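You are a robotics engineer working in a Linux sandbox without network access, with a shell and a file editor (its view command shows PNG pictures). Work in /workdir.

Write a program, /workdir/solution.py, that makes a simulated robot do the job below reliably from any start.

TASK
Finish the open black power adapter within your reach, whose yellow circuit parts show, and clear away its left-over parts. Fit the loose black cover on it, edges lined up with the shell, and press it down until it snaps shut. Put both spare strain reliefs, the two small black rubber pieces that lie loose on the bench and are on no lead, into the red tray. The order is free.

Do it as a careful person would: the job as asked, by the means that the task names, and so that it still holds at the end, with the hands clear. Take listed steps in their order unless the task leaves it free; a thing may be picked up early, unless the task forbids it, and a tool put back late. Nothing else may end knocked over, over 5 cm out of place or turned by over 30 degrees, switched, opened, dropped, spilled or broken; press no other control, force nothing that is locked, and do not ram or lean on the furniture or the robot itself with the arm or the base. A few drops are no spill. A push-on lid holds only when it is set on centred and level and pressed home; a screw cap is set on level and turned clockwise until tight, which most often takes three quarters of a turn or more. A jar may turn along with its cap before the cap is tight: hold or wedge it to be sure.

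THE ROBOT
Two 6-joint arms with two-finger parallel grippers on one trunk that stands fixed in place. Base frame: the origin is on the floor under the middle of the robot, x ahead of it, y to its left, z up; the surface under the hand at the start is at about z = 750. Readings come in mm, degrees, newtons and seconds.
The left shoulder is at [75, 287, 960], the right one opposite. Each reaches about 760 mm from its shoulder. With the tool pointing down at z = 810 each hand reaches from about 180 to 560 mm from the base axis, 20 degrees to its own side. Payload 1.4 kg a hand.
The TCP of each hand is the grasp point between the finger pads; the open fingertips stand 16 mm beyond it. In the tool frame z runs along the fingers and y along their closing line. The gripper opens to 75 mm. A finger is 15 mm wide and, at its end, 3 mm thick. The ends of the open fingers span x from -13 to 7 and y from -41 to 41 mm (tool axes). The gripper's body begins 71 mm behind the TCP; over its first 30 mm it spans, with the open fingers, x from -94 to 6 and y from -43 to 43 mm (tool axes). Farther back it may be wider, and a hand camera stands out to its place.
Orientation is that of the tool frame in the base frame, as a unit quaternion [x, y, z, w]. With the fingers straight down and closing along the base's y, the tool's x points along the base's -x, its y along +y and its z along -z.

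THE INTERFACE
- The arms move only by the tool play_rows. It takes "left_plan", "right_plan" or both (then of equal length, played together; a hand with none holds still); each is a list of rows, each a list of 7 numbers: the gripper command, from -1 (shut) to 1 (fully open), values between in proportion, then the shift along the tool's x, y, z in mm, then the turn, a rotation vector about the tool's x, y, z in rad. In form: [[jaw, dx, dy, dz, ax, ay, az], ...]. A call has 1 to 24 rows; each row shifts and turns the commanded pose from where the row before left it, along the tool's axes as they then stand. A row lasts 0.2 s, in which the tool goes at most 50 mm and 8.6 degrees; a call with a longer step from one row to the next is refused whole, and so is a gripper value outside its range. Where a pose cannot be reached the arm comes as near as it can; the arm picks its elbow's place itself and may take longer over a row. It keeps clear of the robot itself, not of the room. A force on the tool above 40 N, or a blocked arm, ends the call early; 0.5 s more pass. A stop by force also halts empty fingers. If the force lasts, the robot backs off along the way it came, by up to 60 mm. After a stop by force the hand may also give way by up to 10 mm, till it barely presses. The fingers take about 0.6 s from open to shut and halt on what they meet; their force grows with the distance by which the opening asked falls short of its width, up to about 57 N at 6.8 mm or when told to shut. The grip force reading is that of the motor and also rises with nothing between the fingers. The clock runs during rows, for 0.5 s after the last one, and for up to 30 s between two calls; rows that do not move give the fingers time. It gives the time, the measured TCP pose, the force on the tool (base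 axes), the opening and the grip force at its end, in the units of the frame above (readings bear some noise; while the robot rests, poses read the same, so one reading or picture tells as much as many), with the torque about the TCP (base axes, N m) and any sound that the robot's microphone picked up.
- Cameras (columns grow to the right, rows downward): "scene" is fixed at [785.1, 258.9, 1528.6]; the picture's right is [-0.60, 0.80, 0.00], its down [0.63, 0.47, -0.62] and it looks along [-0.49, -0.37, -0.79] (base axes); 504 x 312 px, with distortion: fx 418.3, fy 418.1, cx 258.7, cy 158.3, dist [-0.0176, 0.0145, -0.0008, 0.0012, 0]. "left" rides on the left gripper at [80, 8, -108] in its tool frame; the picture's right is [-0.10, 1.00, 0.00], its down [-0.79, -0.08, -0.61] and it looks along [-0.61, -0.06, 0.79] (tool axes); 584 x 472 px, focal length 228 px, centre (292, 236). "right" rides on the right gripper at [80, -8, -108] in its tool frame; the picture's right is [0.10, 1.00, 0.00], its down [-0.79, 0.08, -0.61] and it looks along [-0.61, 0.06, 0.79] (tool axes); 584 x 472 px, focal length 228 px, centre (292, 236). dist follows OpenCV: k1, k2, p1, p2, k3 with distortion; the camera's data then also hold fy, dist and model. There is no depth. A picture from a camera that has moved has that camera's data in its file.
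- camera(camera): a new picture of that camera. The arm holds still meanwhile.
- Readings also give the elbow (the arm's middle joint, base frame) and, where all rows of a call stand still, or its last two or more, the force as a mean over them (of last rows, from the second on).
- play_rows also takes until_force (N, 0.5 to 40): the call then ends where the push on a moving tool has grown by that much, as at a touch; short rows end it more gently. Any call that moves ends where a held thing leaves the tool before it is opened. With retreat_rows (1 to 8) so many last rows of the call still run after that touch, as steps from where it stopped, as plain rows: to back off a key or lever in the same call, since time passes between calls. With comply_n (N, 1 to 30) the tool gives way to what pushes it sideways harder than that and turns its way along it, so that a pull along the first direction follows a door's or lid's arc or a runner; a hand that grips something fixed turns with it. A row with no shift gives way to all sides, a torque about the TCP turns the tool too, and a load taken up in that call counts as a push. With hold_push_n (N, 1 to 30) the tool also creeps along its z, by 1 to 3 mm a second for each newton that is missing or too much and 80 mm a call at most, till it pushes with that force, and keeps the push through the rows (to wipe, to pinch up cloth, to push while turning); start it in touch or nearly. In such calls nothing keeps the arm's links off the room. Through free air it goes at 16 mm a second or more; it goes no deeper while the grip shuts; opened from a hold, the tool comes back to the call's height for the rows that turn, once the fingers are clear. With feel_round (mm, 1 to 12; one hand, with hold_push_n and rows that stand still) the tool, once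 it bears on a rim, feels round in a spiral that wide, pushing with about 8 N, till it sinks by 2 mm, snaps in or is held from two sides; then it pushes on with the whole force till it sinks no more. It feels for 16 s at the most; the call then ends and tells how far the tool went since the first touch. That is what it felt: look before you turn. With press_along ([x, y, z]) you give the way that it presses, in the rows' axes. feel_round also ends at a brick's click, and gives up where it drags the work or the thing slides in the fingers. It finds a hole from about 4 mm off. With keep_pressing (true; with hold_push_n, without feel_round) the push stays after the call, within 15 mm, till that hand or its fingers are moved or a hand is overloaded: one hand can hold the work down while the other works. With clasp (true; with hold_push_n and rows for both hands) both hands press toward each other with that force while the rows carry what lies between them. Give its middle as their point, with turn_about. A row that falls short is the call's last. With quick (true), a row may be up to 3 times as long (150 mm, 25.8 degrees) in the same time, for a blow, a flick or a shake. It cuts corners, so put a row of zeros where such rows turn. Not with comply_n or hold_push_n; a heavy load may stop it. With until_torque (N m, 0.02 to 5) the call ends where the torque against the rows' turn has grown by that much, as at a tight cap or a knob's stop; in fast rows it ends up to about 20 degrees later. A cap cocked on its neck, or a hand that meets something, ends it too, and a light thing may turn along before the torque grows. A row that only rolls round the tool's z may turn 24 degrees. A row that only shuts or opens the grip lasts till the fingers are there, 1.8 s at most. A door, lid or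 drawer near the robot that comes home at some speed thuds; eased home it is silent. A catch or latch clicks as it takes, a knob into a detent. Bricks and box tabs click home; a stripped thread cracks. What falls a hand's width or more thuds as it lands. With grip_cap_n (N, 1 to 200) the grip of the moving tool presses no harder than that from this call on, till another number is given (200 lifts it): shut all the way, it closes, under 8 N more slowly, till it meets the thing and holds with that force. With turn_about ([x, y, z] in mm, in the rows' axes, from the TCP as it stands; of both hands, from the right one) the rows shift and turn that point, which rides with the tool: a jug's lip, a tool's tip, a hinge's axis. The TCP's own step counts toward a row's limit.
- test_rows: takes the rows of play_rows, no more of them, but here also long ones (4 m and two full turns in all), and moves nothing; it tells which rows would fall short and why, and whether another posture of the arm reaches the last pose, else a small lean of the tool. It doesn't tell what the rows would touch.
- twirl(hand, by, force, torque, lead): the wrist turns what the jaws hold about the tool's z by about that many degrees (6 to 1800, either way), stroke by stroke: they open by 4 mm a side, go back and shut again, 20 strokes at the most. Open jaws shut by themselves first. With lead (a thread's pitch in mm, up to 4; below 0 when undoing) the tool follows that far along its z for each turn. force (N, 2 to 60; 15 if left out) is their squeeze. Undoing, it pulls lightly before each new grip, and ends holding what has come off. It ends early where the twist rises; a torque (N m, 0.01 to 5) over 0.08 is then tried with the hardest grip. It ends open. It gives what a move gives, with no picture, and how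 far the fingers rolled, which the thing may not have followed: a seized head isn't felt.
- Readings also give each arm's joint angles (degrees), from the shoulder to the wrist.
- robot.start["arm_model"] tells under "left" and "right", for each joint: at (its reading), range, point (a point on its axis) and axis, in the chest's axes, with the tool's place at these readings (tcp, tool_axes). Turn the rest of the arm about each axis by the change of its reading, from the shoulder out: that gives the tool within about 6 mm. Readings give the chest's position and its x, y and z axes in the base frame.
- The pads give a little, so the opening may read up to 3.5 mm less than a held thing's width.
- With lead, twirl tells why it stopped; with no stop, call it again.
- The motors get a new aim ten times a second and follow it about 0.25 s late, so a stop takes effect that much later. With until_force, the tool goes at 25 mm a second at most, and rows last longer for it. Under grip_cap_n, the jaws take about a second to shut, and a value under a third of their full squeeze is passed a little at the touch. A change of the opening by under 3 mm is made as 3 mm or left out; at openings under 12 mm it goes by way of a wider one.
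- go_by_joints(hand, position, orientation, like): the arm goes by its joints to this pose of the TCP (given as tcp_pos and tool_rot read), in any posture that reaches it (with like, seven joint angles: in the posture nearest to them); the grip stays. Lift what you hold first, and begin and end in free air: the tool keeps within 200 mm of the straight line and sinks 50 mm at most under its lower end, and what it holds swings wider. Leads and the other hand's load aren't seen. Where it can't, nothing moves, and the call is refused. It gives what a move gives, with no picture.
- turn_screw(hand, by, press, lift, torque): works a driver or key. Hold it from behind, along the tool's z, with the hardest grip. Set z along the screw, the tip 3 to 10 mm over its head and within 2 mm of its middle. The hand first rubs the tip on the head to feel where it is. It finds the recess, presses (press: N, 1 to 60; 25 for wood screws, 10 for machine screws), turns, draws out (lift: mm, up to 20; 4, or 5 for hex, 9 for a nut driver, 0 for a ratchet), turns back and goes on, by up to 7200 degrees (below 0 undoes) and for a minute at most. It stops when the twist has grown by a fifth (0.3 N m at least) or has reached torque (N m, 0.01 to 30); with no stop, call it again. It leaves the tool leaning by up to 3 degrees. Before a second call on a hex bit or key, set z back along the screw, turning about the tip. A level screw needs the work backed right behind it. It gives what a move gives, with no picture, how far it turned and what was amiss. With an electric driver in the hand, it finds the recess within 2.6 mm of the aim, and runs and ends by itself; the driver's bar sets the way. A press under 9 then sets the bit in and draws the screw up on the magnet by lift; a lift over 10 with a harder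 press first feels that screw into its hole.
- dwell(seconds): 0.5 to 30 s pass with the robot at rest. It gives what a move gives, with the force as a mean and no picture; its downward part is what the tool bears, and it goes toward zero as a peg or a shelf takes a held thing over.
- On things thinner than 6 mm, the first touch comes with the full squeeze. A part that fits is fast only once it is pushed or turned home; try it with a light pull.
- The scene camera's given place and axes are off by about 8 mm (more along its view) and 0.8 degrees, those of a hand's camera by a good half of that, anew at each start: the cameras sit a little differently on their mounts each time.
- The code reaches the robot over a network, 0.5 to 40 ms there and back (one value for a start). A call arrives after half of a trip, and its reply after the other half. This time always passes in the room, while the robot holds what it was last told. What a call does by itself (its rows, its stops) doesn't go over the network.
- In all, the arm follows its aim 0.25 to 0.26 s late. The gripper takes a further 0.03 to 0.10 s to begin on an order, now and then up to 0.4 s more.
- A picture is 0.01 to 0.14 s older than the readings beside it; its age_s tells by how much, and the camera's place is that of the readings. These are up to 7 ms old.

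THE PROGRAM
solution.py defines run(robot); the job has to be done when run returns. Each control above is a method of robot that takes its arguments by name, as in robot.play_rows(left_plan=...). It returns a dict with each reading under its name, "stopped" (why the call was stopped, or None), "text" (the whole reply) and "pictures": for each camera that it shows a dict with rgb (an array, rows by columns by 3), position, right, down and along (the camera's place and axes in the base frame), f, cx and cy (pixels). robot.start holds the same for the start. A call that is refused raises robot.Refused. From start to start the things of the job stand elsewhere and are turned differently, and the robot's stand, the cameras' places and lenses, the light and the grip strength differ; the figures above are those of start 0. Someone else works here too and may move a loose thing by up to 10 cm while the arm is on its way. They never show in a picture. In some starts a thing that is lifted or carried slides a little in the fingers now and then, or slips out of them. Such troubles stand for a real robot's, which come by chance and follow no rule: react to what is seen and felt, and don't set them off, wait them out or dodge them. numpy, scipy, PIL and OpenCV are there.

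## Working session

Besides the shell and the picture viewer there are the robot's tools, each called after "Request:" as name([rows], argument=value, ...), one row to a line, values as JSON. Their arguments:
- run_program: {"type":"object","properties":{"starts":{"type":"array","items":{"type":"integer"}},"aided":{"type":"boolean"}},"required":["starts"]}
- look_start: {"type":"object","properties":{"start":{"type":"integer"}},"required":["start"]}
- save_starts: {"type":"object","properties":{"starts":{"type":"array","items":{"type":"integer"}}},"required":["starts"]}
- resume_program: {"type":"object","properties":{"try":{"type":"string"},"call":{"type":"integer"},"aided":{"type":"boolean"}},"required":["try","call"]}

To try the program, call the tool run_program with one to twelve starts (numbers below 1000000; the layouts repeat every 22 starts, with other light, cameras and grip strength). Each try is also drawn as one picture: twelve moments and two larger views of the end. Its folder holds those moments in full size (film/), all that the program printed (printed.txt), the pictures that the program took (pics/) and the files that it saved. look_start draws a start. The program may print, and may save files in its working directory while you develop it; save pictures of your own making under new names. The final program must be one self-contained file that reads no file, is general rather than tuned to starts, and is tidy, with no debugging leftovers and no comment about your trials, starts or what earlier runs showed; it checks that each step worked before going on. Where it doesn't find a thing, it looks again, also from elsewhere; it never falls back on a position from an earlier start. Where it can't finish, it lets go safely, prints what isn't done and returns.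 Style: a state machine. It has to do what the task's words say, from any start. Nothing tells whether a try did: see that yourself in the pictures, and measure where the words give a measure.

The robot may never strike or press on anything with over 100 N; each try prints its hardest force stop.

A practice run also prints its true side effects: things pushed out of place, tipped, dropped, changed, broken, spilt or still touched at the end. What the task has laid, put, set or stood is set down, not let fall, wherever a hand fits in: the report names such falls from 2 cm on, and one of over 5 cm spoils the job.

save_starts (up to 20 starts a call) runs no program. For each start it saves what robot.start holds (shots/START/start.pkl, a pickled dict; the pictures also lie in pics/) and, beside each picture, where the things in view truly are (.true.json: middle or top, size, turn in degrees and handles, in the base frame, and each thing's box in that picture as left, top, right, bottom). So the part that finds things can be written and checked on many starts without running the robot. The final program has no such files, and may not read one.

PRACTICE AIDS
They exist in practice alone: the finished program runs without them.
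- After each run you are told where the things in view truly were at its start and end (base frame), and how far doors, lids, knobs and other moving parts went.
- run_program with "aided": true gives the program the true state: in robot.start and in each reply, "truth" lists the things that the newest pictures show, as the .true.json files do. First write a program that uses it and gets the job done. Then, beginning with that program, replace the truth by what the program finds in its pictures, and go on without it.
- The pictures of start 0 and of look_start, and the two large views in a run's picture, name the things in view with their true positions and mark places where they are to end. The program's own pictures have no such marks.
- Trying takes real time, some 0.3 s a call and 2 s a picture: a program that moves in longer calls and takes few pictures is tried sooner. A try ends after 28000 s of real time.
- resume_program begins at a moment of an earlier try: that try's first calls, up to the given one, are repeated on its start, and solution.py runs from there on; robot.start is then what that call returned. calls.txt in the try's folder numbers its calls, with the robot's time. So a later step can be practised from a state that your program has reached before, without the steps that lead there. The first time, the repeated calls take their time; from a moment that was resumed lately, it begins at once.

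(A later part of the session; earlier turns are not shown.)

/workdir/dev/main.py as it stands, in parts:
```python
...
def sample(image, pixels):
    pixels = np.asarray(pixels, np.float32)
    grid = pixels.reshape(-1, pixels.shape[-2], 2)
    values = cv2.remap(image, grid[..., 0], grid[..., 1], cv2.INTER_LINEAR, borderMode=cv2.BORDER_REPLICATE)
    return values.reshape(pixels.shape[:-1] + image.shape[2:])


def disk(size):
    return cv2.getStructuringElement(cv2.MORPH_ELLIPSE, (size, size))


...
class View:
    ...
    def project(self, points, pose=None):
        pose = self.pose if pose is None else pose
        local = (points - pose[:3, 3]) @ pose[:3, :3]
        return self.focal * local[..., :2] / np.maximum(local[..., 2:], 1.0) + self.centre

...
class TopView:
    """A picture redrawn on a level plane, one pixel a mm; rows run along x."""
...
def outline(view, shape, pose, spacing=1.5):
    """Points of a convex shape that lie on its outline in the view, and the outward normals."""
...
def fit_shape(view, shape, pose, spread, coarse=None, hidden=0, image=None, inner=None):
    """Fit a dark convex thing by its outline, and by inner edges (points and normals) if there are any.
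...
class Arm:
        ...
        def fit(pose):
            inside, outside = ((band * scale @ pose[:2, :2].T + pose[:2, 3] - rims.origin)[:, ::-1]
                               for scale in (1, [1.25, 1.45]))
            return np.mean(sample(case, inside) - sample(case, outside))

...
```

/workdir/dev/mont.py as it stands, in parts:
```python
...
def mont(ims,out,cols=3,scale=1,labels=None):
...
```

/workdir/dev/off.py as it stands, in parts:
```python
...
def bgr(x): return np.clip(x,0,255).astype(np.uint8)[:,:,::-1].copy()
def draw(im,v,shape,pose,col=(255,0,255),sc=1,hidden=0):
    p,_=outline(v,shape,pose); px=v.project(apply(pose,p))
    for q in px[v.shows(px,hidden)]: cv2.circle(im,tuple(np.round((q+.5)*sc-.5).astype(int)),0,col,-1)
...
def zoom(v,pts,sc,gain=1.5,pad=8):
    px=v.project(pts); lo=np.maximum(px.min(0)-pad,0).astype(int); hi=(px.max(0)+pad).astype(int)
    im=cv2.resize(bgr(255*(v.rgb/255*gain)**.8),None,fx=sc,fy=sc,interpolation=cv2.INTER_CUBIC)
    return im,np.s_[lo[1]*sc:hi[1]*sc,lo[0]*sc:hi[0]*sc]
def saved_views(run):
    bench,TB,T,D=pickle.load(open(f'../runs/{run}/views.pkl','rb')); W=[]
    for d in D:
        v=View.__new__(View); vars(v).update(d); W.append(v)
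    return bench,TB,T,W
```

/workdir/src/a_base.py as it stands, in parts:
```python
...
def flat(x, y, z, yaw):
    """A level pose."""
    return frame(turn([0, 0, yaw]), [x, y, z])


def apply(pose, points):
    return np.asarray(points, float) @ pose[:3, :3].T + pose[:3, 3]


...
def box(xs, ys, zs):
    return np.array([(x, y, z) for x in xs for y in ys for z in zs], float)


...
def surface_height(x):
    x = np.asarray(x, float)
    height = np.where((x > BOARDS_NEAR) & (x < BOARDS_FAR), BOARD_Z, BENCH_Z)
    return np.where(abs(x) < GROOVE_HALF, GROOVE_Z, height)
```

```bash
cd /workdir/dev; cat build.sh logtail.py off.py mont.py; echo ------; cat xlib.py; echo -----; cat x12.py; echo ------; cat x13.py; echo -----; cat x14.py; echo -----; cat x15.py; echo ----; cat t19.py
```

```text
#!/bin/bash
# build.sh [tail file]
cd /workdir
cat src/[a-h]_*.py > dev/main.py
if [ -n "$1" ]; then cat dev/main.py dev/$1 dev/logtail.py > solution.py; else cp dev/main.py solution.py; fi
python3 -m py_compile solution.py && wc -l solution.py


# ---- development only
import pickle as _pickle, traceback as _tb
np.set_printoptions(precision=1, suppress=True, linewidth=200)
class _Logged:
    def __init__(self, robot):
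        self._robot, self.start, self.Refused, self.log = robot, robot.start, robot.Refused, [("start", {}, robot.start)]
    def __getattr__(self, name):
        def call(**kw):
            reply = getattr(self._robot, name)(**kw)
            self.log.append((name, kw, reply))
            extra = [l for l in reply["text"].split("\n") if not l.startswith(("left_", "right_", "chest", "clock", "left joints", "right joints", "taken", "went by"))]
            if extra: print("   #%d %s:" % (len(self.log) - 1, name), " | ".join(extra)[:300])
            return reply
        return call
_run = run
def run(robot):
    logged = _Logged(robot)
    try:
        _run(logged)
    except Exception:
        print(_tb.format_exc())
    finally:
        _pickle.dump(logged.log, open("log.pkl", "wb"))
from main import *
import pickle,json,time,sys
from mont import mont
np.set_printoptions(precision=1,suppress=True,linewidth=200)
class R: pass
def true_bench(T):
    B=flat(0,0,0,-45); ad=[t['centre'] for t in T if t['name']=='closed power adapter'][0]
    return flat((apply(inv(B),ad)[0]+16.2)*2**.5,0,0,-45)
def tpose(T,name,B):
    return [np.r_[apply(inv(B),t['centre']),wrapped(t['yaw']+90+45,360),t['tilt']] for t in T if t['name']==name]
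def start_views(s):
    r=R(); r.start=pickle.load(open(f'../shots/{s}/start.pkl','rb'))
    arms=[Arm(r,h) for h in ('left','right')]
    T=[t for c in ('scene','left','right') for t in json.load(open(f'../shots/{s}/pics/000_{c}.true.json'))['things']]
    T=list({(t['name'],tuple(t['centre'])):t for t in T}.values())
    B=find_bench(View(r.start['pictures']['scene']),[a.view_of(r.start['pictures'][a.side]) for a in arms])
    for a in arms: a.use_bench(B)
    return B,T,[a.place(a.view_of(r.start['pictures'][a.side])) for a in arms]+[scene_view(r.start['pictures']['scene'],B)]
def old_views(run):
    L=pickle.load(open(f'../runs/{run}/log.pkl','rb')); r=R(); r.start=L[0][2]
    arms={h:Arm(r,h) for h in ('left','right')}; T=r.start['truth']
    B=true_bench(T)
    for a in arms.values(): a.use_bench(B)
    out=[]
    for t,k,rep in L:
        if t=='shot':
            a=arms[k[0]]; a.note(rep); v=a.place(a.view_of(rep['pictures'][k[0]])); v.tag=k; v.error=a.error; out.append(v)
    return B,T,out
def bgr(x): return np.clip(x,0,255).astype(np.uint8)[:,:,::-1].copy()
def draw(im,v,shape,pose,col=(255,0,255),sc=1,hidden=0):
    p,_=outline(v,shape,pose); px=v.project(apply(pose,p))
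    for q in px[v.shows(px,hidden)]: cv2.circle(im,tuple(np.round((q+.5)*sc-.5).astype(int)),0,col,-1)
def P(p): return np.r_[p[:3,3], Rotation.from_matrix(p[:3,:3]).as_rotvec(degrees=True)]
def run_views(run, side='left', pre=None, mount=None):
    """all pictures of one arm in a logged run, placed"""
    L=pickle.load(open(f'../runs/{run}/log.pkl','rb'))
    if pre: L=pickle.load(open(f'../runs/{pre[0]}/log.pkl','rb'))[:pre[1]+1]+L[1:]
    r=R(); r.start=L[0][2]; arms=[Arm(r,h) for h in ('left','right')]; pics=r.start['pictures']
    B=find_bench(View(pics['scene']),[a.view_of(pics[a.side]) for a in arms]); a=arms[side=='right']; a.use_bench(B)
    out=[a.place(a.view_of(pics[side]))]; out[0].call=0
    for i,(n,k,rep) in enumerate(L[1:],1):
        if n!='camera': a.note(rep)
        elif k['camera']==side:
            v=a.place(a.view_of(rep['pictures'][side])); v.call=i; v.tool=a.pose; v.opening=a.opening; v.error=a.error; out.append(v)
            if len(out)==4: a.mount=fit_mount(out,a.nominal_mount,a.opening)[0]
    return B,out
def line(im,v,pts,col,sc):
    px=(v.project(pts)+.5)*sc-.5
    for q in px: cv2.circle(im,tuple(np.round(q).astype(int)),1,col,-1)
def dense(ring,n=3.):
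    out=[]
    for a,b in zip(ring,np.roll(ring,-1,0)):
        k=max(1,int(norm(b-a)/n)); out+=[a+(b-a)*t/k for t in range(k)]
    return np.array(out)
def zoom(v,pts,sc,gain=1.5,pad=8):
    px=v.project(pts); lo=np.maximum(px.min(0)-pad,0).astype(int); hi=(px.max(0)+pad).astype(int)
    im=cv2.resize(bgr(255*(v.rgb/255*gain)**.8),None,fx=sc,fy=sc,interpolation=cv2.INTER_CUBIC)
    return im,np.s_[lo[1]*sc:hi[1]*sc,lo[0]*sc:hi[0]*sc]
def saved_views(run):
    bench,TB,T,D=pickle.load(open(f'../runs/{run}/views.pkl','rb')); W=[]
    for d in D:
        v=View.__new__(View); vars(v).update(d); W.append(v)
    return bench,TB,T,W
import cv2,sys,numpy as np
def mont(ims,out,cols=3,scale=1,labels=None):
    h=max(i.shape[0] for i in ims); w=max(i.shape[1] for i in ims)
    L=[]
    for k,i in enumerate(ims):
        c=np.zeros((h,w,3),np.uint8); c[:i.shape[0],:i.shape[1]]=i
        if scale!=1: c=cv2.resize(c,None,fx=scale,fy=scale,interpolation=cv2.INTER_CUBIC if scale>1 else cv2.INTER_AREA)
        if labels: cv2.putText(c,str(labels[k]),(5,18),0,0.55,(0,255,255),2)
        L.append(c)
    while len(L)%cols: L.append(np.zeros_like(L[0]))
    cv2.imwrite(out,np.vstack([np.hstack(L[i:i+cols]) for i in range(0,len(L),cols)]))
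if __name__=='__main__':
    fs=sys.argv[3:]
    mont([cv2.imread(f) for f in fs],'/workdir/view/m.png',int(sys.argv[1]),float(sys.argv[2]),[f.split('/')[-1] for f in fs])
------
def P(p): return np.r_[p[:3,3], Rotation.from_matrix(p[:3,:3]).as_rotvec(degrees=True)]
def restore(robot, run, name, first, last):
    V, *rest = _pickle.load(open(f'/workdir/runs/{run}/{name}.pkl', 'rb'))
    arm = Arm.__new__(Arm); vars(arm).update(V); arm.robot = robot
    L = _pickle.load(open(f'/workdir/runs/{run}/log.pkl', 'rb')); c = arm.forward(arm.aim)[0]
    for n, k, r in L[first + 1:last + 1]:
        if n == 'camera': continue
        arm.note(r)
        for row in k[arm.side + '_plan']: c = c @ frame(Rotation.from_rotvec(row[4:]).as_matrix(), row[1:4]); arm.jaw = row[0]
        if r['stopped']: c = arm.read_pose
    arm.aim = arm.inverse(c, arm.joints)[0]
    return arm, *rest
def save(robot, name, arm, *rest):
    print('CALL', name, len(robot.log) - 1)
    _pickle.dump(({k: v for k, v in vars(arm).items() if k != 'robot'}, *rest), open(name + '.pkl', 'wb'))
def truth(robot, names=('strain relief', 'closed power adapter', 'adapter cover')):
    T = {t['name']: t for t in robot.log[-1][2].get('truth', [])}
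    return ' '.join('%s t%d %s' % (np.int32(T[n]['centre']), T[n]['tilt'], np.int32(T[n]['foot_top_z'])) for n in names if n in T)
def wire(robot):
    for t in robot.log[-1][2].get('truth', []):
        if t['name'] == 'output wire':
            a = [u for u in robot.log[-1][2]['truth'] if u['name'] == 'closed power adapter'][0]
            return np.int32(apply(inv(flat(*a['centre'][:2], 756, a['yaw'] + 90)), t['corners']).round()).tolist(), t['top_z'] - 756
def creep(arm, pose, slack):
    for k in range(30):
        miss = between(arm.pose, pose)
        if np.all(abs(miss[:3]) < slack):
            arm.play([arm.joints])
            if np.all(abs(between(arm.pose, pose)[:3]) < slack): return k
        else:
            step = np.clip(0.7 * miss, -1, 1) * [1, 1, 1, .2, .2, .2]
            step[:3] = np.where(abs(miss[:3]) > slack, np.sign(miss[:3]) * np.maximum(abs(step[:3]), [.5, .4, 1]), step[:3])
            arm.play([arm.inverse(nudged(arm.forward(arm.aim)[0], step), arm.aim)[0]])
PAD = np.array([-3.0, 0, 10])
def cover_hold(lean, forward=0.0):
    axes = pointing(0, lean)
    low = (axes @ [6, 0, TIP_Z])[2]
    return frame(axes, [forward - (axes @ PAD)[0], 0, 4.5 - low])
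class Tuck:
    def __init__(self, robot):
        self.robot = robot
        self.arm, self.shell, self.cover, self.lean = restore(robot, '028_start3', 'low', 12, 12)
    def at(self, x, y, h, roll=0):
        """lowest corner of the inner face of the -y finger"""
        return self.shell @ frame(pointing(0, self.lean, roll), [x, y, h]) @ frame(np.eye(3), [-6, self.arm.opening / 2, -16])
    def look(self, t=''):
        arm = self.arm
        v = arm.look(); sh, s = fit_shell(v, self.shell, [2, 4, 1], [1, 4, 0]); print(t, 'shell', between(self.shell, sh)[[0, 1, 5]], round(s, 2), 'tip', apply(inv(sh) @ arm.pose, [6, -arm.opening / 2, 16]), 'F', arm.force[2], wire(self.robot))
        if s > .4: self.shell = sh
    def go(self, x, y, h, slack=(1.5, 1, .5)):
        n = creep(self.arm, self.at(x, y, h), slack); self.look('go %s' % n)
    def close(self, w):
        self.arm.set_opening(w); self.look('w%d' % w)
    def end(self):
        self.arm.move(raised(self.arm.pose, 25), 8); self.look('up'); self.arm.set_opening(75); self.arm.move(self.at(-42, 15, 50)); self.look('side')
-----
def P(p): return np.r_[p[:3,3], Rotation.from_matrix(p[:3,:3]).as_rotvec(degrees=True)]
def restore(robot, run, name, first, last):
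    V, *rest = _pickle.load(open(f'/workdir/runs/{run}/{name}.pkl', 'rb'))
    arm = Arm.__new__(Arm); vars(arm).update(V); arm.robot = robot
    L = _pickle.load(open(f'/workdir/runs/{run}/log.pkl', 'rb')); c = arm.forward(arm.aim)[0]
    for n, k, r in L[first + 1:last + 1]:
        if n == 'camera': continue
        arm.note(r)
        for row in k[arm.side + '_plan']: c = c @ frame(Rotation.from_rotvec(row[4:]).as_matrix(), row[1:4]); arm.jaw = row[0]
        if r['stopped']: c = arm.read_pose
    arm.aim = arm.inverse(c, arm.joints)[0]
    return arm, *rest
def save(robot, name, arm, *rest):
    print('CALL', name, len(robot.log) - 1)
    _pickle.dump(({k: v for k, v in vars(arm).items() if k != 'robot'}, *rest), open(name + '.pkl', 'wb'))
def truth(robot, names=('strain relief', 'closed power adapter', 'adapter cover')):
    T = {t['name']: t for t in robot.log[-1][2].get('truth', [])}
    return ' '.join('%s t%d %s' % (np.int32(T[n]['centre']), T[n]['tilt'], np.int32(T[n]['foot_top_z'])) for n in names if n in T)
def wire(robot):
    for t in robot.log[-1][2].get('truth', []):
        if t['name'] == 'output wire':
            a = [u for u in robot.log[-1][2]['truth'] if u['name'] == 'closed power adapter'][0]
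            return np.int32(apply(inv(flat(*a['centre'][:2], 756, a['yaw'] + 90)), t['corners']).round()).tolist(), t['top_z'] - 756
def creep(arm, pose, slack):
    for k in range(30):
        miss = between(arm.pose, pose)
        if np.all(abs(miss[:3]) < slack):
            arm.play([arm.joints])
            if np.all(abs(between(arm.pose, pose)[:3]) < slack): return k
        else:
            step = np.clip(0.7 * miss, -1, 1) * [1, 1, 1, .2, .2, .2]
            if abs(miss[2]) > slack[2]: step[2] = np.sign(miss[2])
            arm.play([arm.inverse(nudged(arm.forward(arm.aim)[0], step), arm.aim)[0]])
PAD = np.array([-3.0, 0, 10])
def cover_hold(lean, forward=0.0):
    axes = pointing(0, lean)
    low = (axes @ [6, 0, TIP_Z])[2]
    return frame(axes, [forward - (axes @ PAD)[0], 0, 4.5 - low])
def run(robot):
    arm, shell, cover, lean = restore(robot, '028_start3', 'end', 26, 26)
    arm.move(frame(pointing(0, 20), [-60, 50, 900]), 30)
    v = arm.look()
    shell, s1 = find_shell(v, np.eye(4)); cover, s2 = find_cases(v, np.eye(4), COVER, shell)[0]
    print('shell', P(shell), s1, 'cover', P(cover), s2, wire(robot))
    for lean in range(10, 50, 3):
        hold = cover_hold(lean)
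        if all(arm.joints_for(p @ hold, 15) is not None for p in (cover, raised(shell, 17), raised(shell, 60))): break
    print('lean', lean)
    for h in (50, 25):
        arm.settle(raised(cover @ hold, h))
        v = arm.look()
        c, s2 = fit_shape(v, COVER, cover, [5, 5, 1, .5, .5, 3], [3, 5, 0, 0, 0, 2])
        arm.error[1] -= c[1, 3] - cover[1, 3]
        cover = flat(c[0, 3], cover[1, 3], BOARD_Z, yaw_of(c))
    arm.move(raised(cover @ hold, 10), 8)
    for h in (6, 3, 0): arm.step_to(raised(cover @ hold, h))
    arm.set_opening(0, grip_cap_n=40)
    v = arm.look(); c, s2 = fit_shape(v, COVER, cover, [5, 5, 1, .5, .5, 3]); print('grip', arm.opening, between(c @ hold, arm.pose))
    held = inv(arm.pose) @ c
    arm.move(raised(arm.pose, 45), 10)
    def look(spread, coarse=None):
        nonlocal held, shell
        v = arm.look(); c, s2 = fit_shape(v, COVER, arm.pose @ held, [2, 1, 2, .5, 3, .5]); slip = P(inv(arm.pose @ held) @ c); held = inv(arm.pose) @ c
        sh, s1 = fit_shell(v, shell, spread, coarse, hidden=v.silhouette(apply(c, COVER), 3))
        print('  look slip', slip[[0, 2, 4]], '%.2f' % s2, 'shell', between(shell, sh)[[0, 1, 5]], '%.2f' % s1, 'rel', P(inv(sh) @ c), wire(robot))
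        if s1 > 0.4: shell = sh
    look([.5, 4, .3], [0, 5, 0])
    arm.move(raised(shell, 52) @ inv(held), 15)
    arm.move(raised(shell, 42) @ inv(held), 10)
    look([1, 4, .5], [0, 4, 0])
    print(creep(arm, raised(shell, 37) @ inv(held), [.7, .5, 2]))
    look([1, 2, .5])
    save(robot, 'above', arm, held, shell)
    for k in range(40):
        miss = between(arm.pose, raised(shell, 18) @ inv(held))
        step = np.clip(0.7 * miss, -1, 1) * [1, 1, 1, .2, .2, .2]
        arm.play([arm.inverse(nudged(arm.forward(arm.aim)[0], step), arm.aim)[0]]); print(P(inv(shell) @ arm.pose @ held), arm.force[2])
        if k in (12, 20): look([.5, 2, .3])
        if arm.force[2] > 3.5: break
    look([.5, 2, .3])
    save(robot, 'touch', arm, held, shell)
    q = arm.joints.copy(); arm.sag[:] = 0
    for n in (10, 20, 28):
        arm.push([0, 0, -n], q); print(n, P(inv(shell) @ arm.pose @ held), arm.force, truth(robot))
    arm.push([0, 0, -2], q); arm.set_opening(75); arm.move(raised(arm.pose, 50)); arm.look(); print(truth(robot))
------
def P(p): return np.r_[p[:3,3], Rotation.from_matrix(p[:3,:3]).as_rotvec(degrees=True)]
def restore(robot, run, name, first, last):
    V, *rest = _pickle.load(open(f'/workdir/runs/{run}/{name}.pkl', 'rb'))
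    arm = Arm.__new__(Arm); vars(arm).update(V); arm.robot = robot
    L = _pickle.load(open(f'/workdir/runs/{run}/log.pkl', 'rb')); c = arm.forward(arm.aim)[0]
    for n, k, r in L[first + 1:last + 1]:
        if n == 'camera': continue
        arm.note(r)
        for row in k[arm.side + '_plan']: c = c @ frame(Rotation.from_rotvec(row[4:]).as_matrix(), row[1:4]); arm.jaw = row[0]
        if r['stopped']: c = arm.read_pose
    arm.aim = arm.inverse(c, arm.joints)[0]
    return arm, *rest
def save(robot, name, arm, *rest):
    print('CALL', name, len(robot.log) - 1)
    _pickle.dump(({k: v for k, v in vars(arm).items() if k != 'robot'}, *rest), open(name + '.pkl', 'wb'))
def truth(robot, names=('strain relief', 'closed power adapter', 'adapter cover')):
    T = {t['name']: t for t in robot.log[-1][2].get('truth', [])}
    return ' '.join('%s t%d %s' % (np.int32(T[n]['centre']), T[n]['tilt'], np.int32(T[n]['foot_top_z'])) for n in names if n in T)
def wire(robot):
    for t in robot.log[-1][2].get('truth', []):
        if t['name'] == 'output wire':
            a = [u for u in robot.log[-1][2]['truth'] if u['name'] == 'closed power adapter'][0]
            return np.int32(apply(inv(flat(*a['centre'][:2], 756, a['yaw'] + 90)), t['corners']).round()).tolist(), t['top_z'] - 756
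def creep(arm, pose, slack):
    for k in range(30):
        miss = between(arm.pose, pose)
        if np.all(abs(miss[:3]) < slack):
            arm.play([arm.joints])
            if np.all(abs(between(arm.pose, pose)[:3]) < slack): return k
        else:
            step = np.clip(0.7 * miss, -1, 1) * [1, 1, 1, .2, .2, .2]
            step[:3] = np.where(abs(miss[:3]) > slack, np.sign(miss[:3]) * np.maximum(abs(step[:3]), [.5, .4, 1]), step[:3])
            arm.play([arm.inverse(nudged(arm.forward(arm.aim)[0], step), arm.aim)[0]])
PAD = np.array([-3.0, 0, 10])
def cover_hold(lean, forward=0.0):
    axes = pointing(0, lean)
    low = (axes @ [6, 0, TIP_Z])[2]
    return frame(axes, [forward - (axes @ PAD)[0], 0, 4.5 - low])
def run(robot):
    arm, held, shell = restore(robot, '029_start3', 'above', 30, 30)
    def look(spread, coarse=None):
        nonlocal held, shell
        v = arm.look(); c, s2 = fit_shape(v, COVER, arm.pose @ held, [2, 1, 2, .5, 3, .5]); slip = P(inv(arm.pose @ held) @ c); held = inv(arm.pose) @ c
        sh, s1 = fit_shell(v, shell, spread, coarse, hidden=v.silhouette(apply(c, COVER), 2))
        print('  look slip', slip[[0, 2, 4]], '%.2f' % s2, 'shell', between(shell, sh)[[0, 1, 5]], '%.2f' % s1, 'rel', P(inv(sh) @ c))
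        if s1 > 0.4: shell = sh
    for k in range(3):
        print(creep(arm, shell @ flat(-.25, 0, 26, 0) @ inv(held), [.4, .4, 1])); look([.1, 2, .1])
    save(robot, 'low', arm, held, shell)
    c = arm.pose @ held
    arm.set_opening(70); print(truth(robot))
    v = arm.look(); c, s2 = fit_shape(v, COVER, raised(shell, 20), [2, 2, 3, 2, 3, 1]); print('free', P(inv(shell) @ c), s2, truth(robot))
    arm.move(raised(arm.pose, 35), 10); arm.set_opening(0)
    at = lambda h: shell @ frame(pointing(0, 9), [0, 0, h]) @ frame(np.eye(3), [-6, 0, -16])
    arm.move(at(60)); arm.settle(at(48)); arm.look()
    for k in range(30):
        miss = between(arm.pose, at(30)); step = np.clip(0.7 * miss, -1.5, 1.5) * [1, 1, 1, .2, .2, .2]
        arm.play([arm.inverse(nudged(arm.forward(arm.aim)[0], step), arm.aim)[0]])
        if arm.force[2] > 3.5: break
    print('touch', apply(inv(shell) @ arm.pose, [6, 0, 16]))
    q = arm.joints.copy(); arm.sag[:] = 0
    for n in (10, 20, 28):
        arm.push([0, 0, -n], q); print(n, apply(inv(shell) @ arm.pose, [6, 0, 16]), arm.force, truth(robot))
    arm.push([0, 0, 0], q); arm.move(raised(arm.pose, 50)); arm.set_opening(75); v = arm.look(); print(truth(robot))
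    c, s2 = fit_shape(v, COVER, raised(shell, 20), [2, 2, 3, 2, 3, 1]); print('free', P(inv(shell) @ c), s2)
-----
def P(p): return np.r_[p[:3,3], Rotation.from_matrix(p[:3,:3]).as_rotvec(degrees=True)]
def restore(robot, run, name, first, last):
    V, *rest = _pickle.load(open(f'/workdir/runs/{run}/{name}.pkl', 'rb'))
    arm = Arm.__new__(Arm); vars(arm).update(V); arm.robot = robot
    L = _pickle.load(open(f'/workdir/runs/{run}/log.pkl', 'rb')); c = arm.forward(arm.aim)[0]
    for n, k, r in L[first + 1:last + 1]:
        if n == 'camera': continue
        arm.note(r)
        for row in k[arm.side + '_plan']: c = c @ frame(Rotation.from_rotvec(row[4:]).as_matrix(), row[1:4]); arm.jaw = row[0]
        if r['stopped']: c = arm.read_pose
    arm.aim = arm.inverse(c, arm.joints)[0]
    return arm, *rest
def save(robot, name, arm, *rest):
    print('CALL', name, len(robot.log) - 1)
    _pickle.dump(({k: v for k, v in vars(arm).items() if k != 'robot'}, *rest), open(name + '.pkl', 'wb'))
def truth(robot, names=('strain relief', 'closed power adapter', 'adapter cover')):
    T = {t['name']: t for t in robot.log[-1][2].get('truth', [])}
    return ' '.join('%s t%d %s' % (np.int32(T[n]['centre']), T[n]['tilt'], np.int32(T[n]['foot_top_z'])) for n in names if n in T)
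def wire(robot):
    for t in robot.log[-1][2].get('truth', []):
        if t['name'] == 'output wire':
            a = [u for u in robot.log[-1][2]['truth'] if u['name'] == 'closed power adapter'][0]
            return np.int32(apply(inv(flat(*a['centre'][:2], 756, a['yaw'] + 90)), t['corners']).round()).tolist(), t['top_z'] - 756
def creep(arm, pose, slack):
    for k in range(30):
        miss = between(arm.pose, pose)
        if np.all(abs(miss[:3]) < slack):
            arm.play([arm.joints])
            if np.all(abs(between(arm.pose, pose)[:3]) < slack): return k
        else:
            step = np.clip(0.7 * miss, -1, 1) * [1, 1, 1, .2, .2, .2]
            step[:3] = np.where(abs(miss[:3]) > slack, np.sign(miss[:3]) * np.maximum(abs(step[:3]), [.5, .4, 1]), step[:3])
            arm.play([arm.inverse(nudged(arm.forward(arm.aim)[0], step), arm.aim)[0]])
PAD = np.array([-3.0, 0, 10])
def cover_hold(lean, forward=0.0):
    axes = pointing(0, lean)
    low = (axes @ [6, 0, TIP_Z])[2]
    return frame(axes, [forward - (axes @ PAD)[0], 0, 4.5 - low])
class Tuck:
    def __init__(self, robot):
        self.robot = robot
        self.arm, self.shell, self.cover, self.lean = restore(robot, '028_start3', 'low', 12, 12)
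    def at(self, x, y, h, roll=0):
        """lowest corner of the inner face of the -y finger"""
        return self.shell @ frame(pointing(0, self.lean, roll), [x, y, h]) @ frame(np.eye(3), [-6, self.arm.opening / 2, -16])
    def look(self, t=''):
        arm = self.arm
        v = arm.look(); sh, s = fit_shell(v, self.shell, [2, 4, 1], [1, 4, 0]); print(t, 'shell', between(self.shell, sh)[[0, 1, 5]], round(s, 2), 'tip', apply(inv(sh) @ arm.pose, [6, -arm.opening / 2, 16]), 'F', arm.force[2], wire(self.robot))
        if s > .4: self.shell = sh
    def go(self, x, y, h, slack=(1.5, 1, .5)):
        n = creep(self.arm, self.at(x, y, h), slack); self.look('go %s' % n)
    def close(self, w):
        self.arm.set_opening(w); self.look('w%d' % w)
    def end(self):
        self.arm.move(raised(self.arm.pose, 25), 8); self.look('up'); self.arm.set_opening(75); self.arm.move(self.at(-42, 15, 50)); self.look('side')
def run(robot):
    t = Tuck(robot); t.arm.play([], still=1, grip_cap_n=200)
    t.go(-43, -31, 21.2); t.go(-43, -31, 21.2)
    save(robot, 'low', t.arm, t.shell, t.cover, t.lean)
    t.close(52); t.close(75); t.close(43); t.close(75); t.close(43)
    t.end()
-----
def P(p): return np.r_[p[:3,3], Rotation.from_matrix(p[:3,:3]).as_rotvec(degrees=True)]
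def restore(robot, run, name, first, last):
    V, *rest = _pickle.load(open(f'/workdir/runs/{run}/{name}.pkl', 'rb'))
    arm = Arm.__new__(Arm); vars(arm).update(V); arm.robot = robot
    L = _pickle.load(open(f'/workdir/runs/{run}/log.pkl', 'rb')); c = arm.forward(arm.aim)[0]
    for n, k, r in L[first + 1:last + 1]:
        if n == 'camera': continue
        arm.note(r)
        for row in k[arm.side + '_plan']: c = c @ frame(Rotation.from_rotvec(row[4:]).as_matrix(), row[1:4]); arm.jaw = row[0]
        if r['stopped']: c = arm.read_pose
    arm.aim = arm.inverse(c, arm.joints)[0]
    return arm, *rest
def save(robot, name, arm, *rest):
    print('CALL', name, len(robot.log) - 1)
    _pickle.dump(({k: v for k, v in vars(arm).items() if k != 'robot'}, *rest), open(name + '.pkl', 'wb'))
def truth(robot, names=('strain relief', 'closed power adapter', 'adapter cover')):
    T = {t['name']: t for t in robot.log[-1][2].get('truth', [])}
    return ' '.join('%s t%d %s' % (np.int32(T[n]['centre']), T[n]['tilt'], np.int32(T[n]['foot_top_z'])) for n in names if n in T)
def wire(robot):
    for t in robot.log[-1][2].get('truth', []):
        if t['name'] == 'output wire':
            a = [u for u in robot.log[-1][2]['truth'] if u['name'] == 'closed power adapter'][0]
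            return np.int32(apply(inv(flat(*a['centre'][:2], 756, a['yaw'] + 90)), t['corners']).round()).tolist(), t['top_z'] - 756
def creep(arm, pose, slack):
    for k in range(30):
        miss = between(arm.pose, pose)
        if np.all(abs(miss[:3]) < slack):
            arm.play([arm.joints])
            if np.all(abs(between(arm.pose, pose)[:3]) < slack): return k
        else:
            step = np.clip(0.7 * miss, -1, 1) * [1, 1, 1, .2, .2, .2]
            step[:3] = np.where(abs(miss[:3]) > slack, np.sign(miss[:3]) * np.maximum(abs(step[:3]), [.5, .4, 1]), step[:3])
            arm.play([arm.inverse(nudged(arm.forward(arm.aim)[0], step), arm.aim)[0]])
PAD = np.array([-3.0, 0, 10])
def cover_hold(lean, forward=0.0):
    axes = pointing(0, lean)
    low = (axes @ [6, 0, TIP_Z])[2]
    return frame(axes, [forward - (axes @ PAD)[0], 0, 4.5 - low])
class Tuck:
    def __init__(self, robot):
        self.robot = robot
        self.arm, self.shell, self.cover, self.lean = restore(robot, '028_start3', 'low', 12, 12)
    def at(self, x, y, h, roll=0):
        """lowest corner of the inner face of the -y finger"""
        return self.shell @ frame(pointing(0, self.lean, roll), [x, y, h]) @ frame(np.eye(3), [-6, self.arm.opening / 2, -16])
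    def look(self, t=''):
        arm = self.arm
        v = arm.look(); sh, s = fit_shell(v, self.shell, [2, 4, 1], [1, 4, 0]); print(t, 'shell', between(self.shell, sh)[[0, 1, 5]], round(s, 2), 'tip', apply(inv(sh) @ arm.pose, [6, -arm.opening / 2, 16]), 'F', arm.force[2], wire(self.robot))
        if s > .4: self.shell = sh
    def go(self, x, y, h, slack=(1.5, 1, .5)):
        n = creep(self.arm, self.at(x, y, h), slack); self.look('go %s' % n)
    def close(self, w):
        self.arm.set_opening(w); self.look('w%d' % w)
    def end(self):
        self.arm.move(raised(self.arm.pose, 25), 8); self.look('up'); self.arm.set_opening(75); self.arm.move(self.at(-42, 15, 50)); self.look('side')
def run(robot):
    left, right = Arm(robot, "left"), Arm(robot, "right")
    pics = robot.start["pictures"]
    bench = find_bench(View(pics["scene"]), [a.view_of(pics[a.side]) for a in (left, right)])
    for a in (left, right): a.use_bench(bench)
    arm = right; left.park()
    views = [arm.place(arm.view_of(pics["right"]))]
    T = {tuple(t['centre']): t for t in robot.start['truth']}.values()
    ad = [t['centre'] for t in T if t['name'] == 'closed power adapter'][0]
    TB = flat((apply(inv(flat(0, 0, 0, -45)), ad)[0] + 16.2) * 2 ** .5, 0, 0, -45)
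    for y in (-260, -130, 0, 110):
        p = arm.vantage([-60, y, 756], 140)
        if p is None: print('no', y); continue
        ok = arm.travel(p); v = arm.look(); views.append(v); v.tag = 'survey'; print(y, ok, round(tilt_of(p)), v.placed, arm.error, between(arm.pose, p))
    arm.mount, sup = fit_mount(views, arm.nominal_mount, 75); print('mount', sup, between(arm.nominal_mount, arm.mount))
    for t in T:
        if t['name'] == 'spare strain relief':
            spot = apply(inv(TB), t['centre'])
            for d in (100, 50):
                p = arm.vantage(spot, d); ok = arm.travel(p) if d == 100 else arm.move(p); v = arm.look(); views.append(v); v.tag = 'close'; print(d, ok, round(tilt_of(p)), v.placed, arm.error)
    t = [t for t in T if 'tray' in t['name']][0]; spot = apply(inv(TB), t['centre'])
    p = arm.vantage(spot, 120); ok = arm.travel(p); v = arm.look(); views.append(v); v.tag = 'tray'; print('tray', ok, round(tilt_of(p)), v.placed, arm.error, P(find_tray(v, bench)[0]), spot)
    _pickle.dump((bench, TB, list(T), [vars(v) for v in views]), open('views.pkl', 'wb'))
----
from off import *
def resid(v):
    top=TopView(v,surface_height(np.arange(-220,220))[:,None]*0+757)
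    I=np.log(0.4*top.rgb[...,0]+0.6*top.rgb[...,1]+8).astype(np.float32)
    bg=cv2.morphologyEx(I,cv2.MORPH_CLOSE,np.ones((1,33),np.uint8))
    return top,(bg-I)*top.valid
ims=[];lab=[]
for run,ks in (('032_start12',(2,3,6)),('032_start15',(2,3,6)),('032_start37',(3,4)),('032_start20',(4,6)),('032_start7',(2,3))):
    bench,TB,T,W=saved_views(run)
    for k in ks:
        top,r=resid(W[k])
        c=int(W[k].middle)+400
        sl=np.s_[10:350,max(c-220,0):c+200]
        ims.append(cv2.applyColorMap(np.uint8(np.clip(r*255,0,255))[sl],cv2.COLORMAP_TURBO)[::-1,::-1].copy()); lab.append('%s %d'%(run[4:],k))
mont(ims,'../view/m.png',4,1.25,lab)
```

View /workdir/start0/pics/000_scene.png

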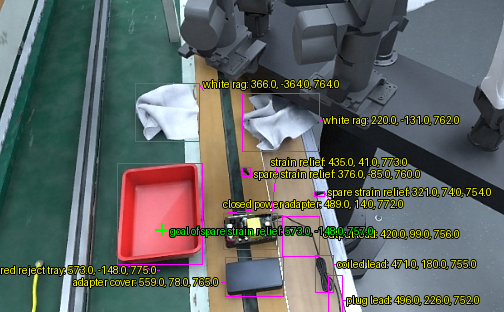

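```bash
cd /workdir/dev; ./build.sh x15.py; cat > t20.py <<'E'
from off import *
ims=[];lab=[]
for run,ks in (('032_start12',(2,3,5,6,7,8)),('032_start20',(3,4,5,6,7,8))):
    bench,TB,T,W=saved_views(run)
    for k in ks:
        ims.append(bgr(W[k].rgb)); lab.append('%s %d'%(run[4:],k))
mont(ims,'../view/m.png',3,1,lab)
E
python3 t20.py
```

```text
918 solution.py
```

View /workdir/view/m.png

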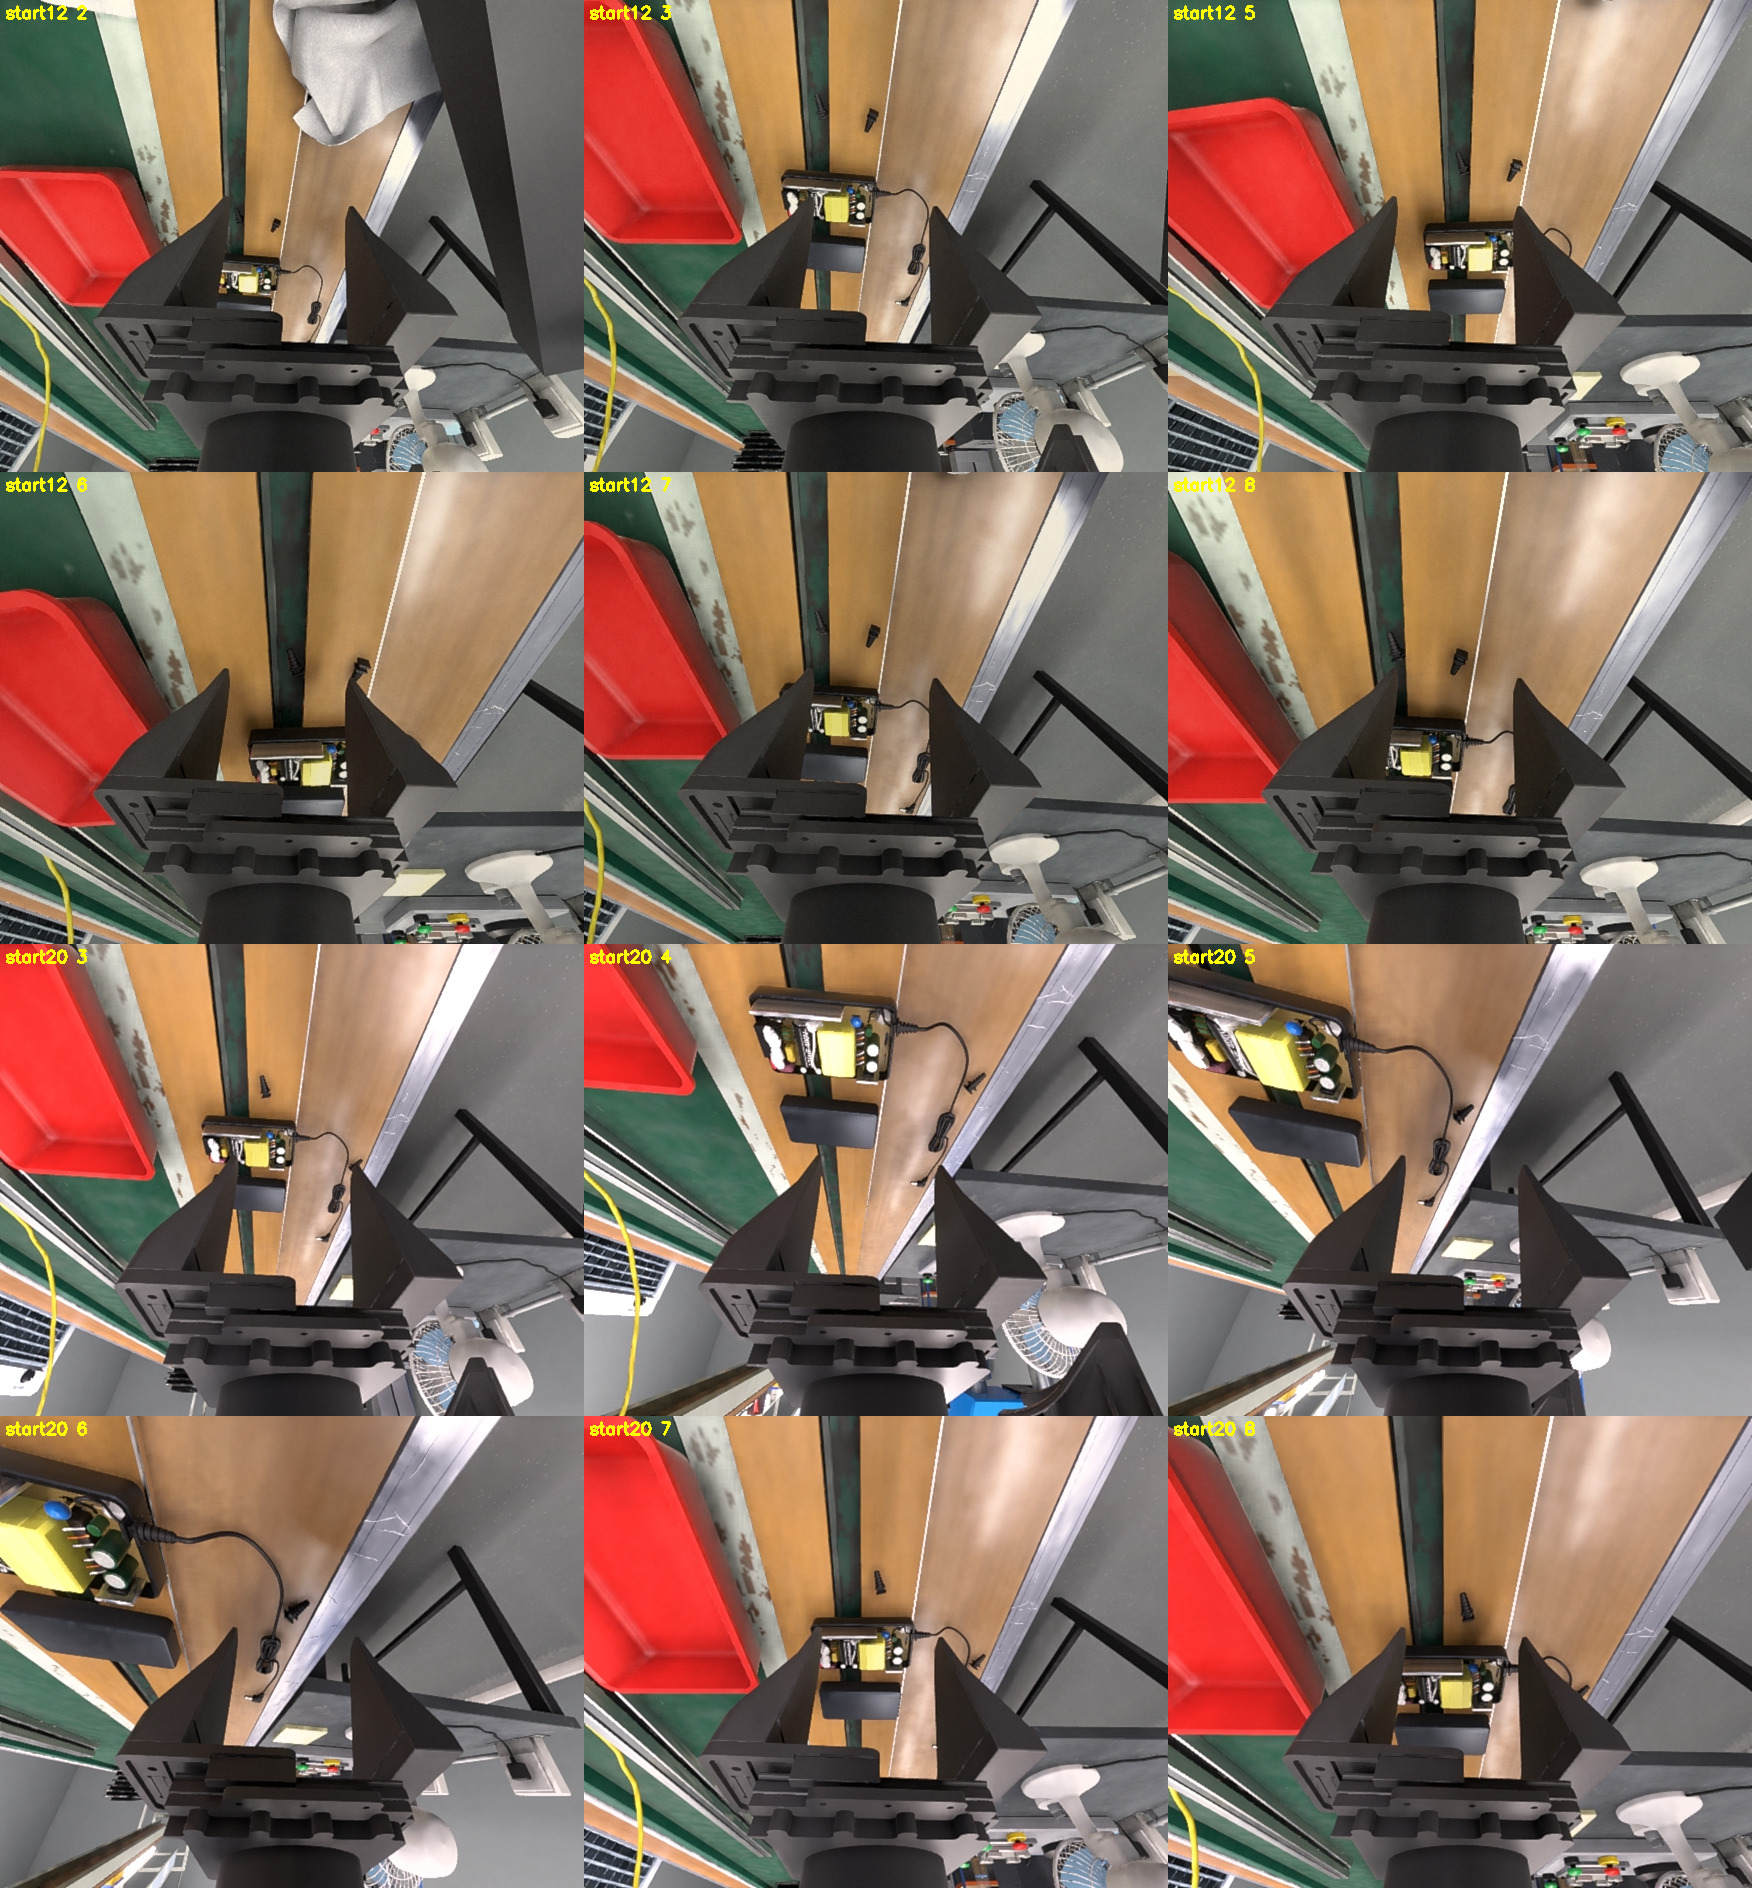

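```bash
cd /workdir/dev; cat > t20.py <<'E'
from off import *
ims=[];lab=[]
for run,ks in (('032_start12',(0,2,3,5,6,7)),('032_start15',(0,2,3,5,6,7))):
    bench,TB,T,W=saved_views(run)
    R_=[apply(inv(TB),t['centre']) for t in T if t['name']=='spare strain relief']
    g=min(R_,key=lambda p:abs(p[0])); print(g)
    for k in ks:
        top=TopView(W[k],753,xs=(-30,30),ys=(int(g[1])-70,int(g[1])+60))
        im=bgr(255*(top.rgb/255*2.5)**.8)*top.valid[...,None]
        ims.append(cv2.resize(im,None,fx=4,fy=4,interpolation=cv2.INTER_CUBIC)); lab.append('%s %d'%(run[4:],k))
mont(ims,'../view/m.png',3,1,lab)
E
python3 t20.py
```

```text
[ -4.2 -39.5 753. ]
[  5.  -81.3 753. ]
```

View /workdir/view/m.png

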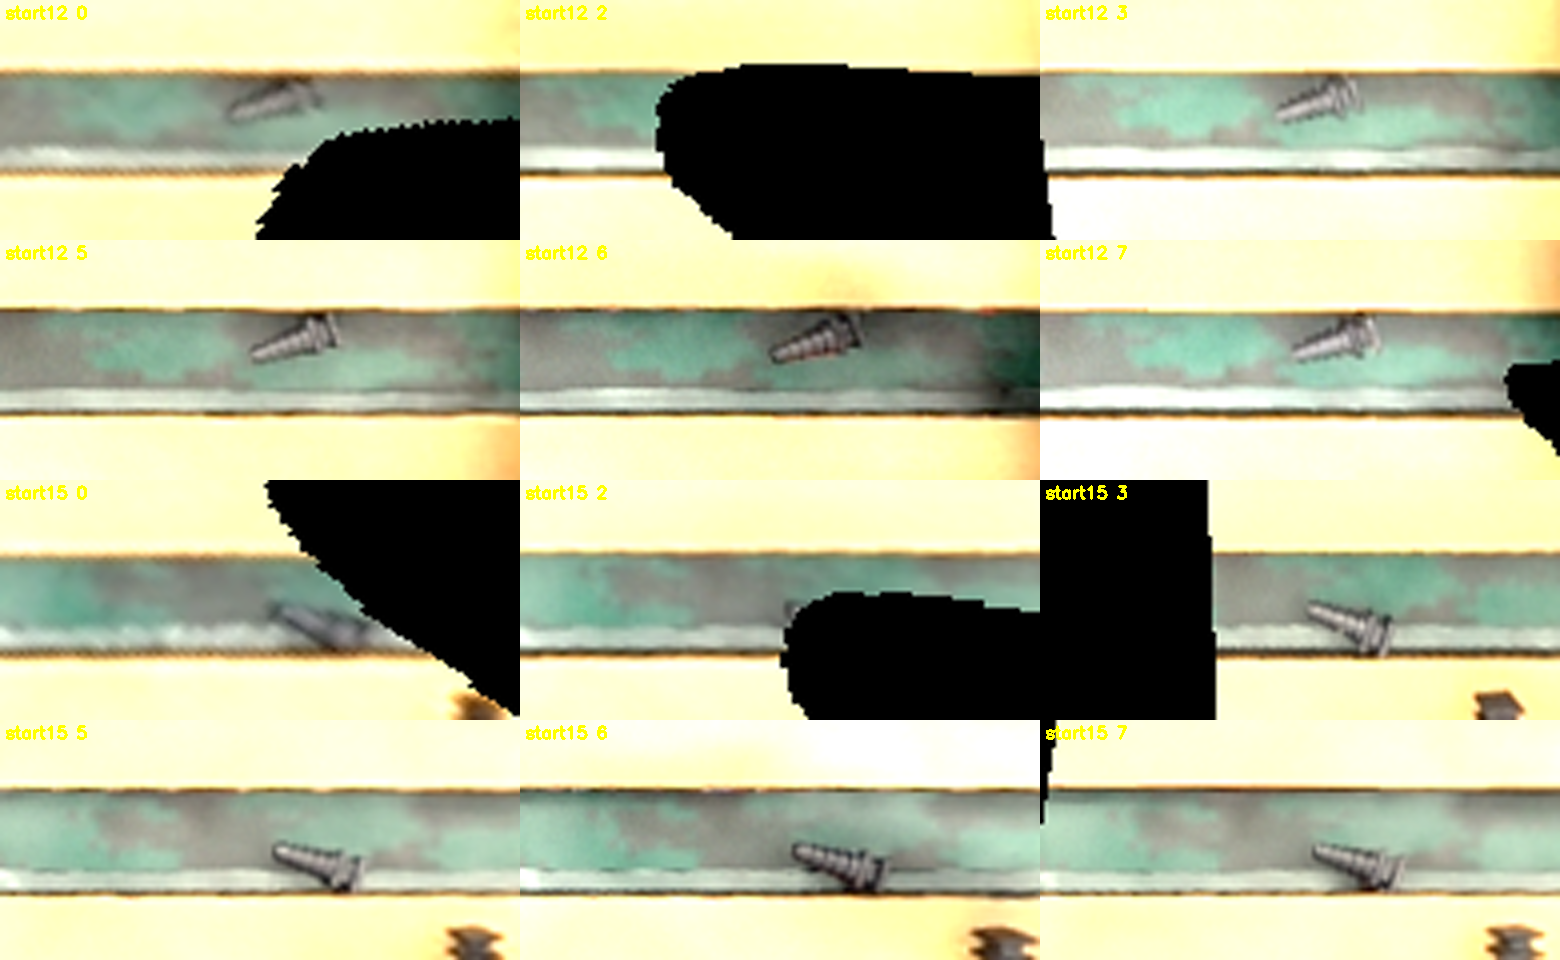

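```bash
cd /workdir/dev; cat > rel.py <<'E'
from off import *
RELIEF = np.array([(x, r * np.cos(a), r * np.sin(a) - 0.1 * x)
                   for x, r in ((-10.3, 4.8), (-5.5, 4.8), (10.3, 2.3)) for a in np.radians(range(0, 360, 20))])
RELIEF_HEIGHT = 4.0

def brightness(rgb):
    return np.log(0.4 * rgb[..., 0] + 0.6 * rgb[..., 1] + 8).astype(np.float32)

def darkness(top):
    """How much darker each spot is than the bench to either side of it."""
    light = brightness(top.rgb)
    return cv2.morphologyEx(light, cv2.MORPH_CLOSE, np.ones((1, 35), np.uint8)) - light

def fit_relief(view, image, spot):
    shifts = box(range(-5, 6), range(-5, 6), [0])[:, None]
    found = []
    for yaw in range(0, 360, 15):
        pose = flat(*spot, yaw)
        points, normals = outline(view, RELIEF, pose)
        pixels = view.project(apply(pose, points) + shifts)
        contrast = np.clip(sample(image, pixels + 1.5 * normals) - sample(image, pixels - 1.0 * normals), -30, 60).mean(axis=1)
        found.append((contrast.max(), flat(*(spot + shifts[contrast.argmax(), 0]), yaw)))
    c, pose = max(found, key=lambda fit: fit[0])
    return (*fit_shape(view, RELIEF, pose, [2, 2, 0, 0, 0, 10], image=image), c)

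def lead_leaves(top, dark, pose):
    angles = np.radians(np.r_[-40:41:2.5, 140:221:2.5])
    rays = np.stack([np.cos(angles), np.sin(angles)], 1) @ pose[:2, :2].T
    px = (pose[:2, 3] - top.origin + np.arange(13, 27)[:, None, None] * rays)[..., ::-1]
    d = sample(dark, px).reshape(14, 2, -1).max(axis=2)
    return np.percentile(d, 20, axis=0).max(), sample(np.float32(top.valid), px).mean()

def cands(view):
    top = TopView(view, 757, xs=(-205, 260))
    dark = darkness(top)
    soft = cv2.GaussianBlur(np.minimum(dark, 0.8) * top.valid, (0, 0), 3.5)
    peaks = (soft == cv2.dilate(soft, disk(15))) & (soft > 0.22) & (cv2.erode(np.uint8(top.valid), disk(21)) > 0)
    image = 100 * brightness(view.rgb * view.gain)
    out = []
    for cell in np.argwhere(peaks):
        eye = view.pose[:3, 3]; p = np.r_[cell + top.origin, 757.]
        z = surface_height(p[0]) + RELIEF_HEIGHT
        spot = eye + (p - eye) * (z - eye[2]) / (757 - eye[2])
        pose, sup, c = fit_relief(view, image, spot)
        col = sample(view.rgb, view.project(apply(pose, box((-7, -4, -1, 2), (-1.5, 0, 1.5), [0])))) * view.gain
        ang = np.degrees(np.arctan2(norm((spot - eye)[:2]), eye[2] - z))
        out.append(dict(pose=pose, sup=sup, c=c, soft=soft[tuple(cell)], col=np.median(col, 0), lead=lead_leaves(top, dark, pose), ang=ang, dist=norm(spot - eye)))
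    return out
if __name__=='__main__':
  A=[]
  for run in ('032_start12','032_start15','032_start37','032_start20','032_start7'):
    bench,TB,T,W=saved_views(run)
    R_=[apply(inv(TB),t['centre']) for t in T if t['name']=='spare strain relief']
    for k,v in enumerate(W):
        t0=time.time(); C=cands(v)
        for c in C:
            p=c['pose'][:3,3]; c['true']=any(abs(p[0]-r[0])<5 and abs(p[1]-r[1])<25 for r in R_); c['run']=run; c['k']=k
            im,sl=zoom(v,apply(c['pose'],box((-20,20),(-20,20),[0])),3,pad=2); draw(im,v,RELIEF,c['pose'],sc=3); c['im']=cv2.resize(im[sl],(130,130)) if im[sl].size else np.zeros((130,130,3),np.uint8)
        A+=C
  print(len(A), time.time()-t0)
  A.sort(key=lambda c:-c['c'])
  ims=[]
  for c in A[:130]:
      im=np.vstack([c['im'],np.zeros((30,130,3),np.uint8)])
      cv2.putText(im,'c%d s%.2f l%.2f'%(c['c'],c['sup'],c['lead'][0]),(1,142),0,.42,(0,255,0) if c['true'] else (80,80,255),1)
      cv2.putText(im,'%d %d %d a%d'%(*c['col'],c['ang']),(1,156),0,.42,(255,255,255),1); ims.append(im)
  mont(ims,'../view/m.png',13)
E
python3 rel.py
```

```text
1023 1.0065526962280273
```

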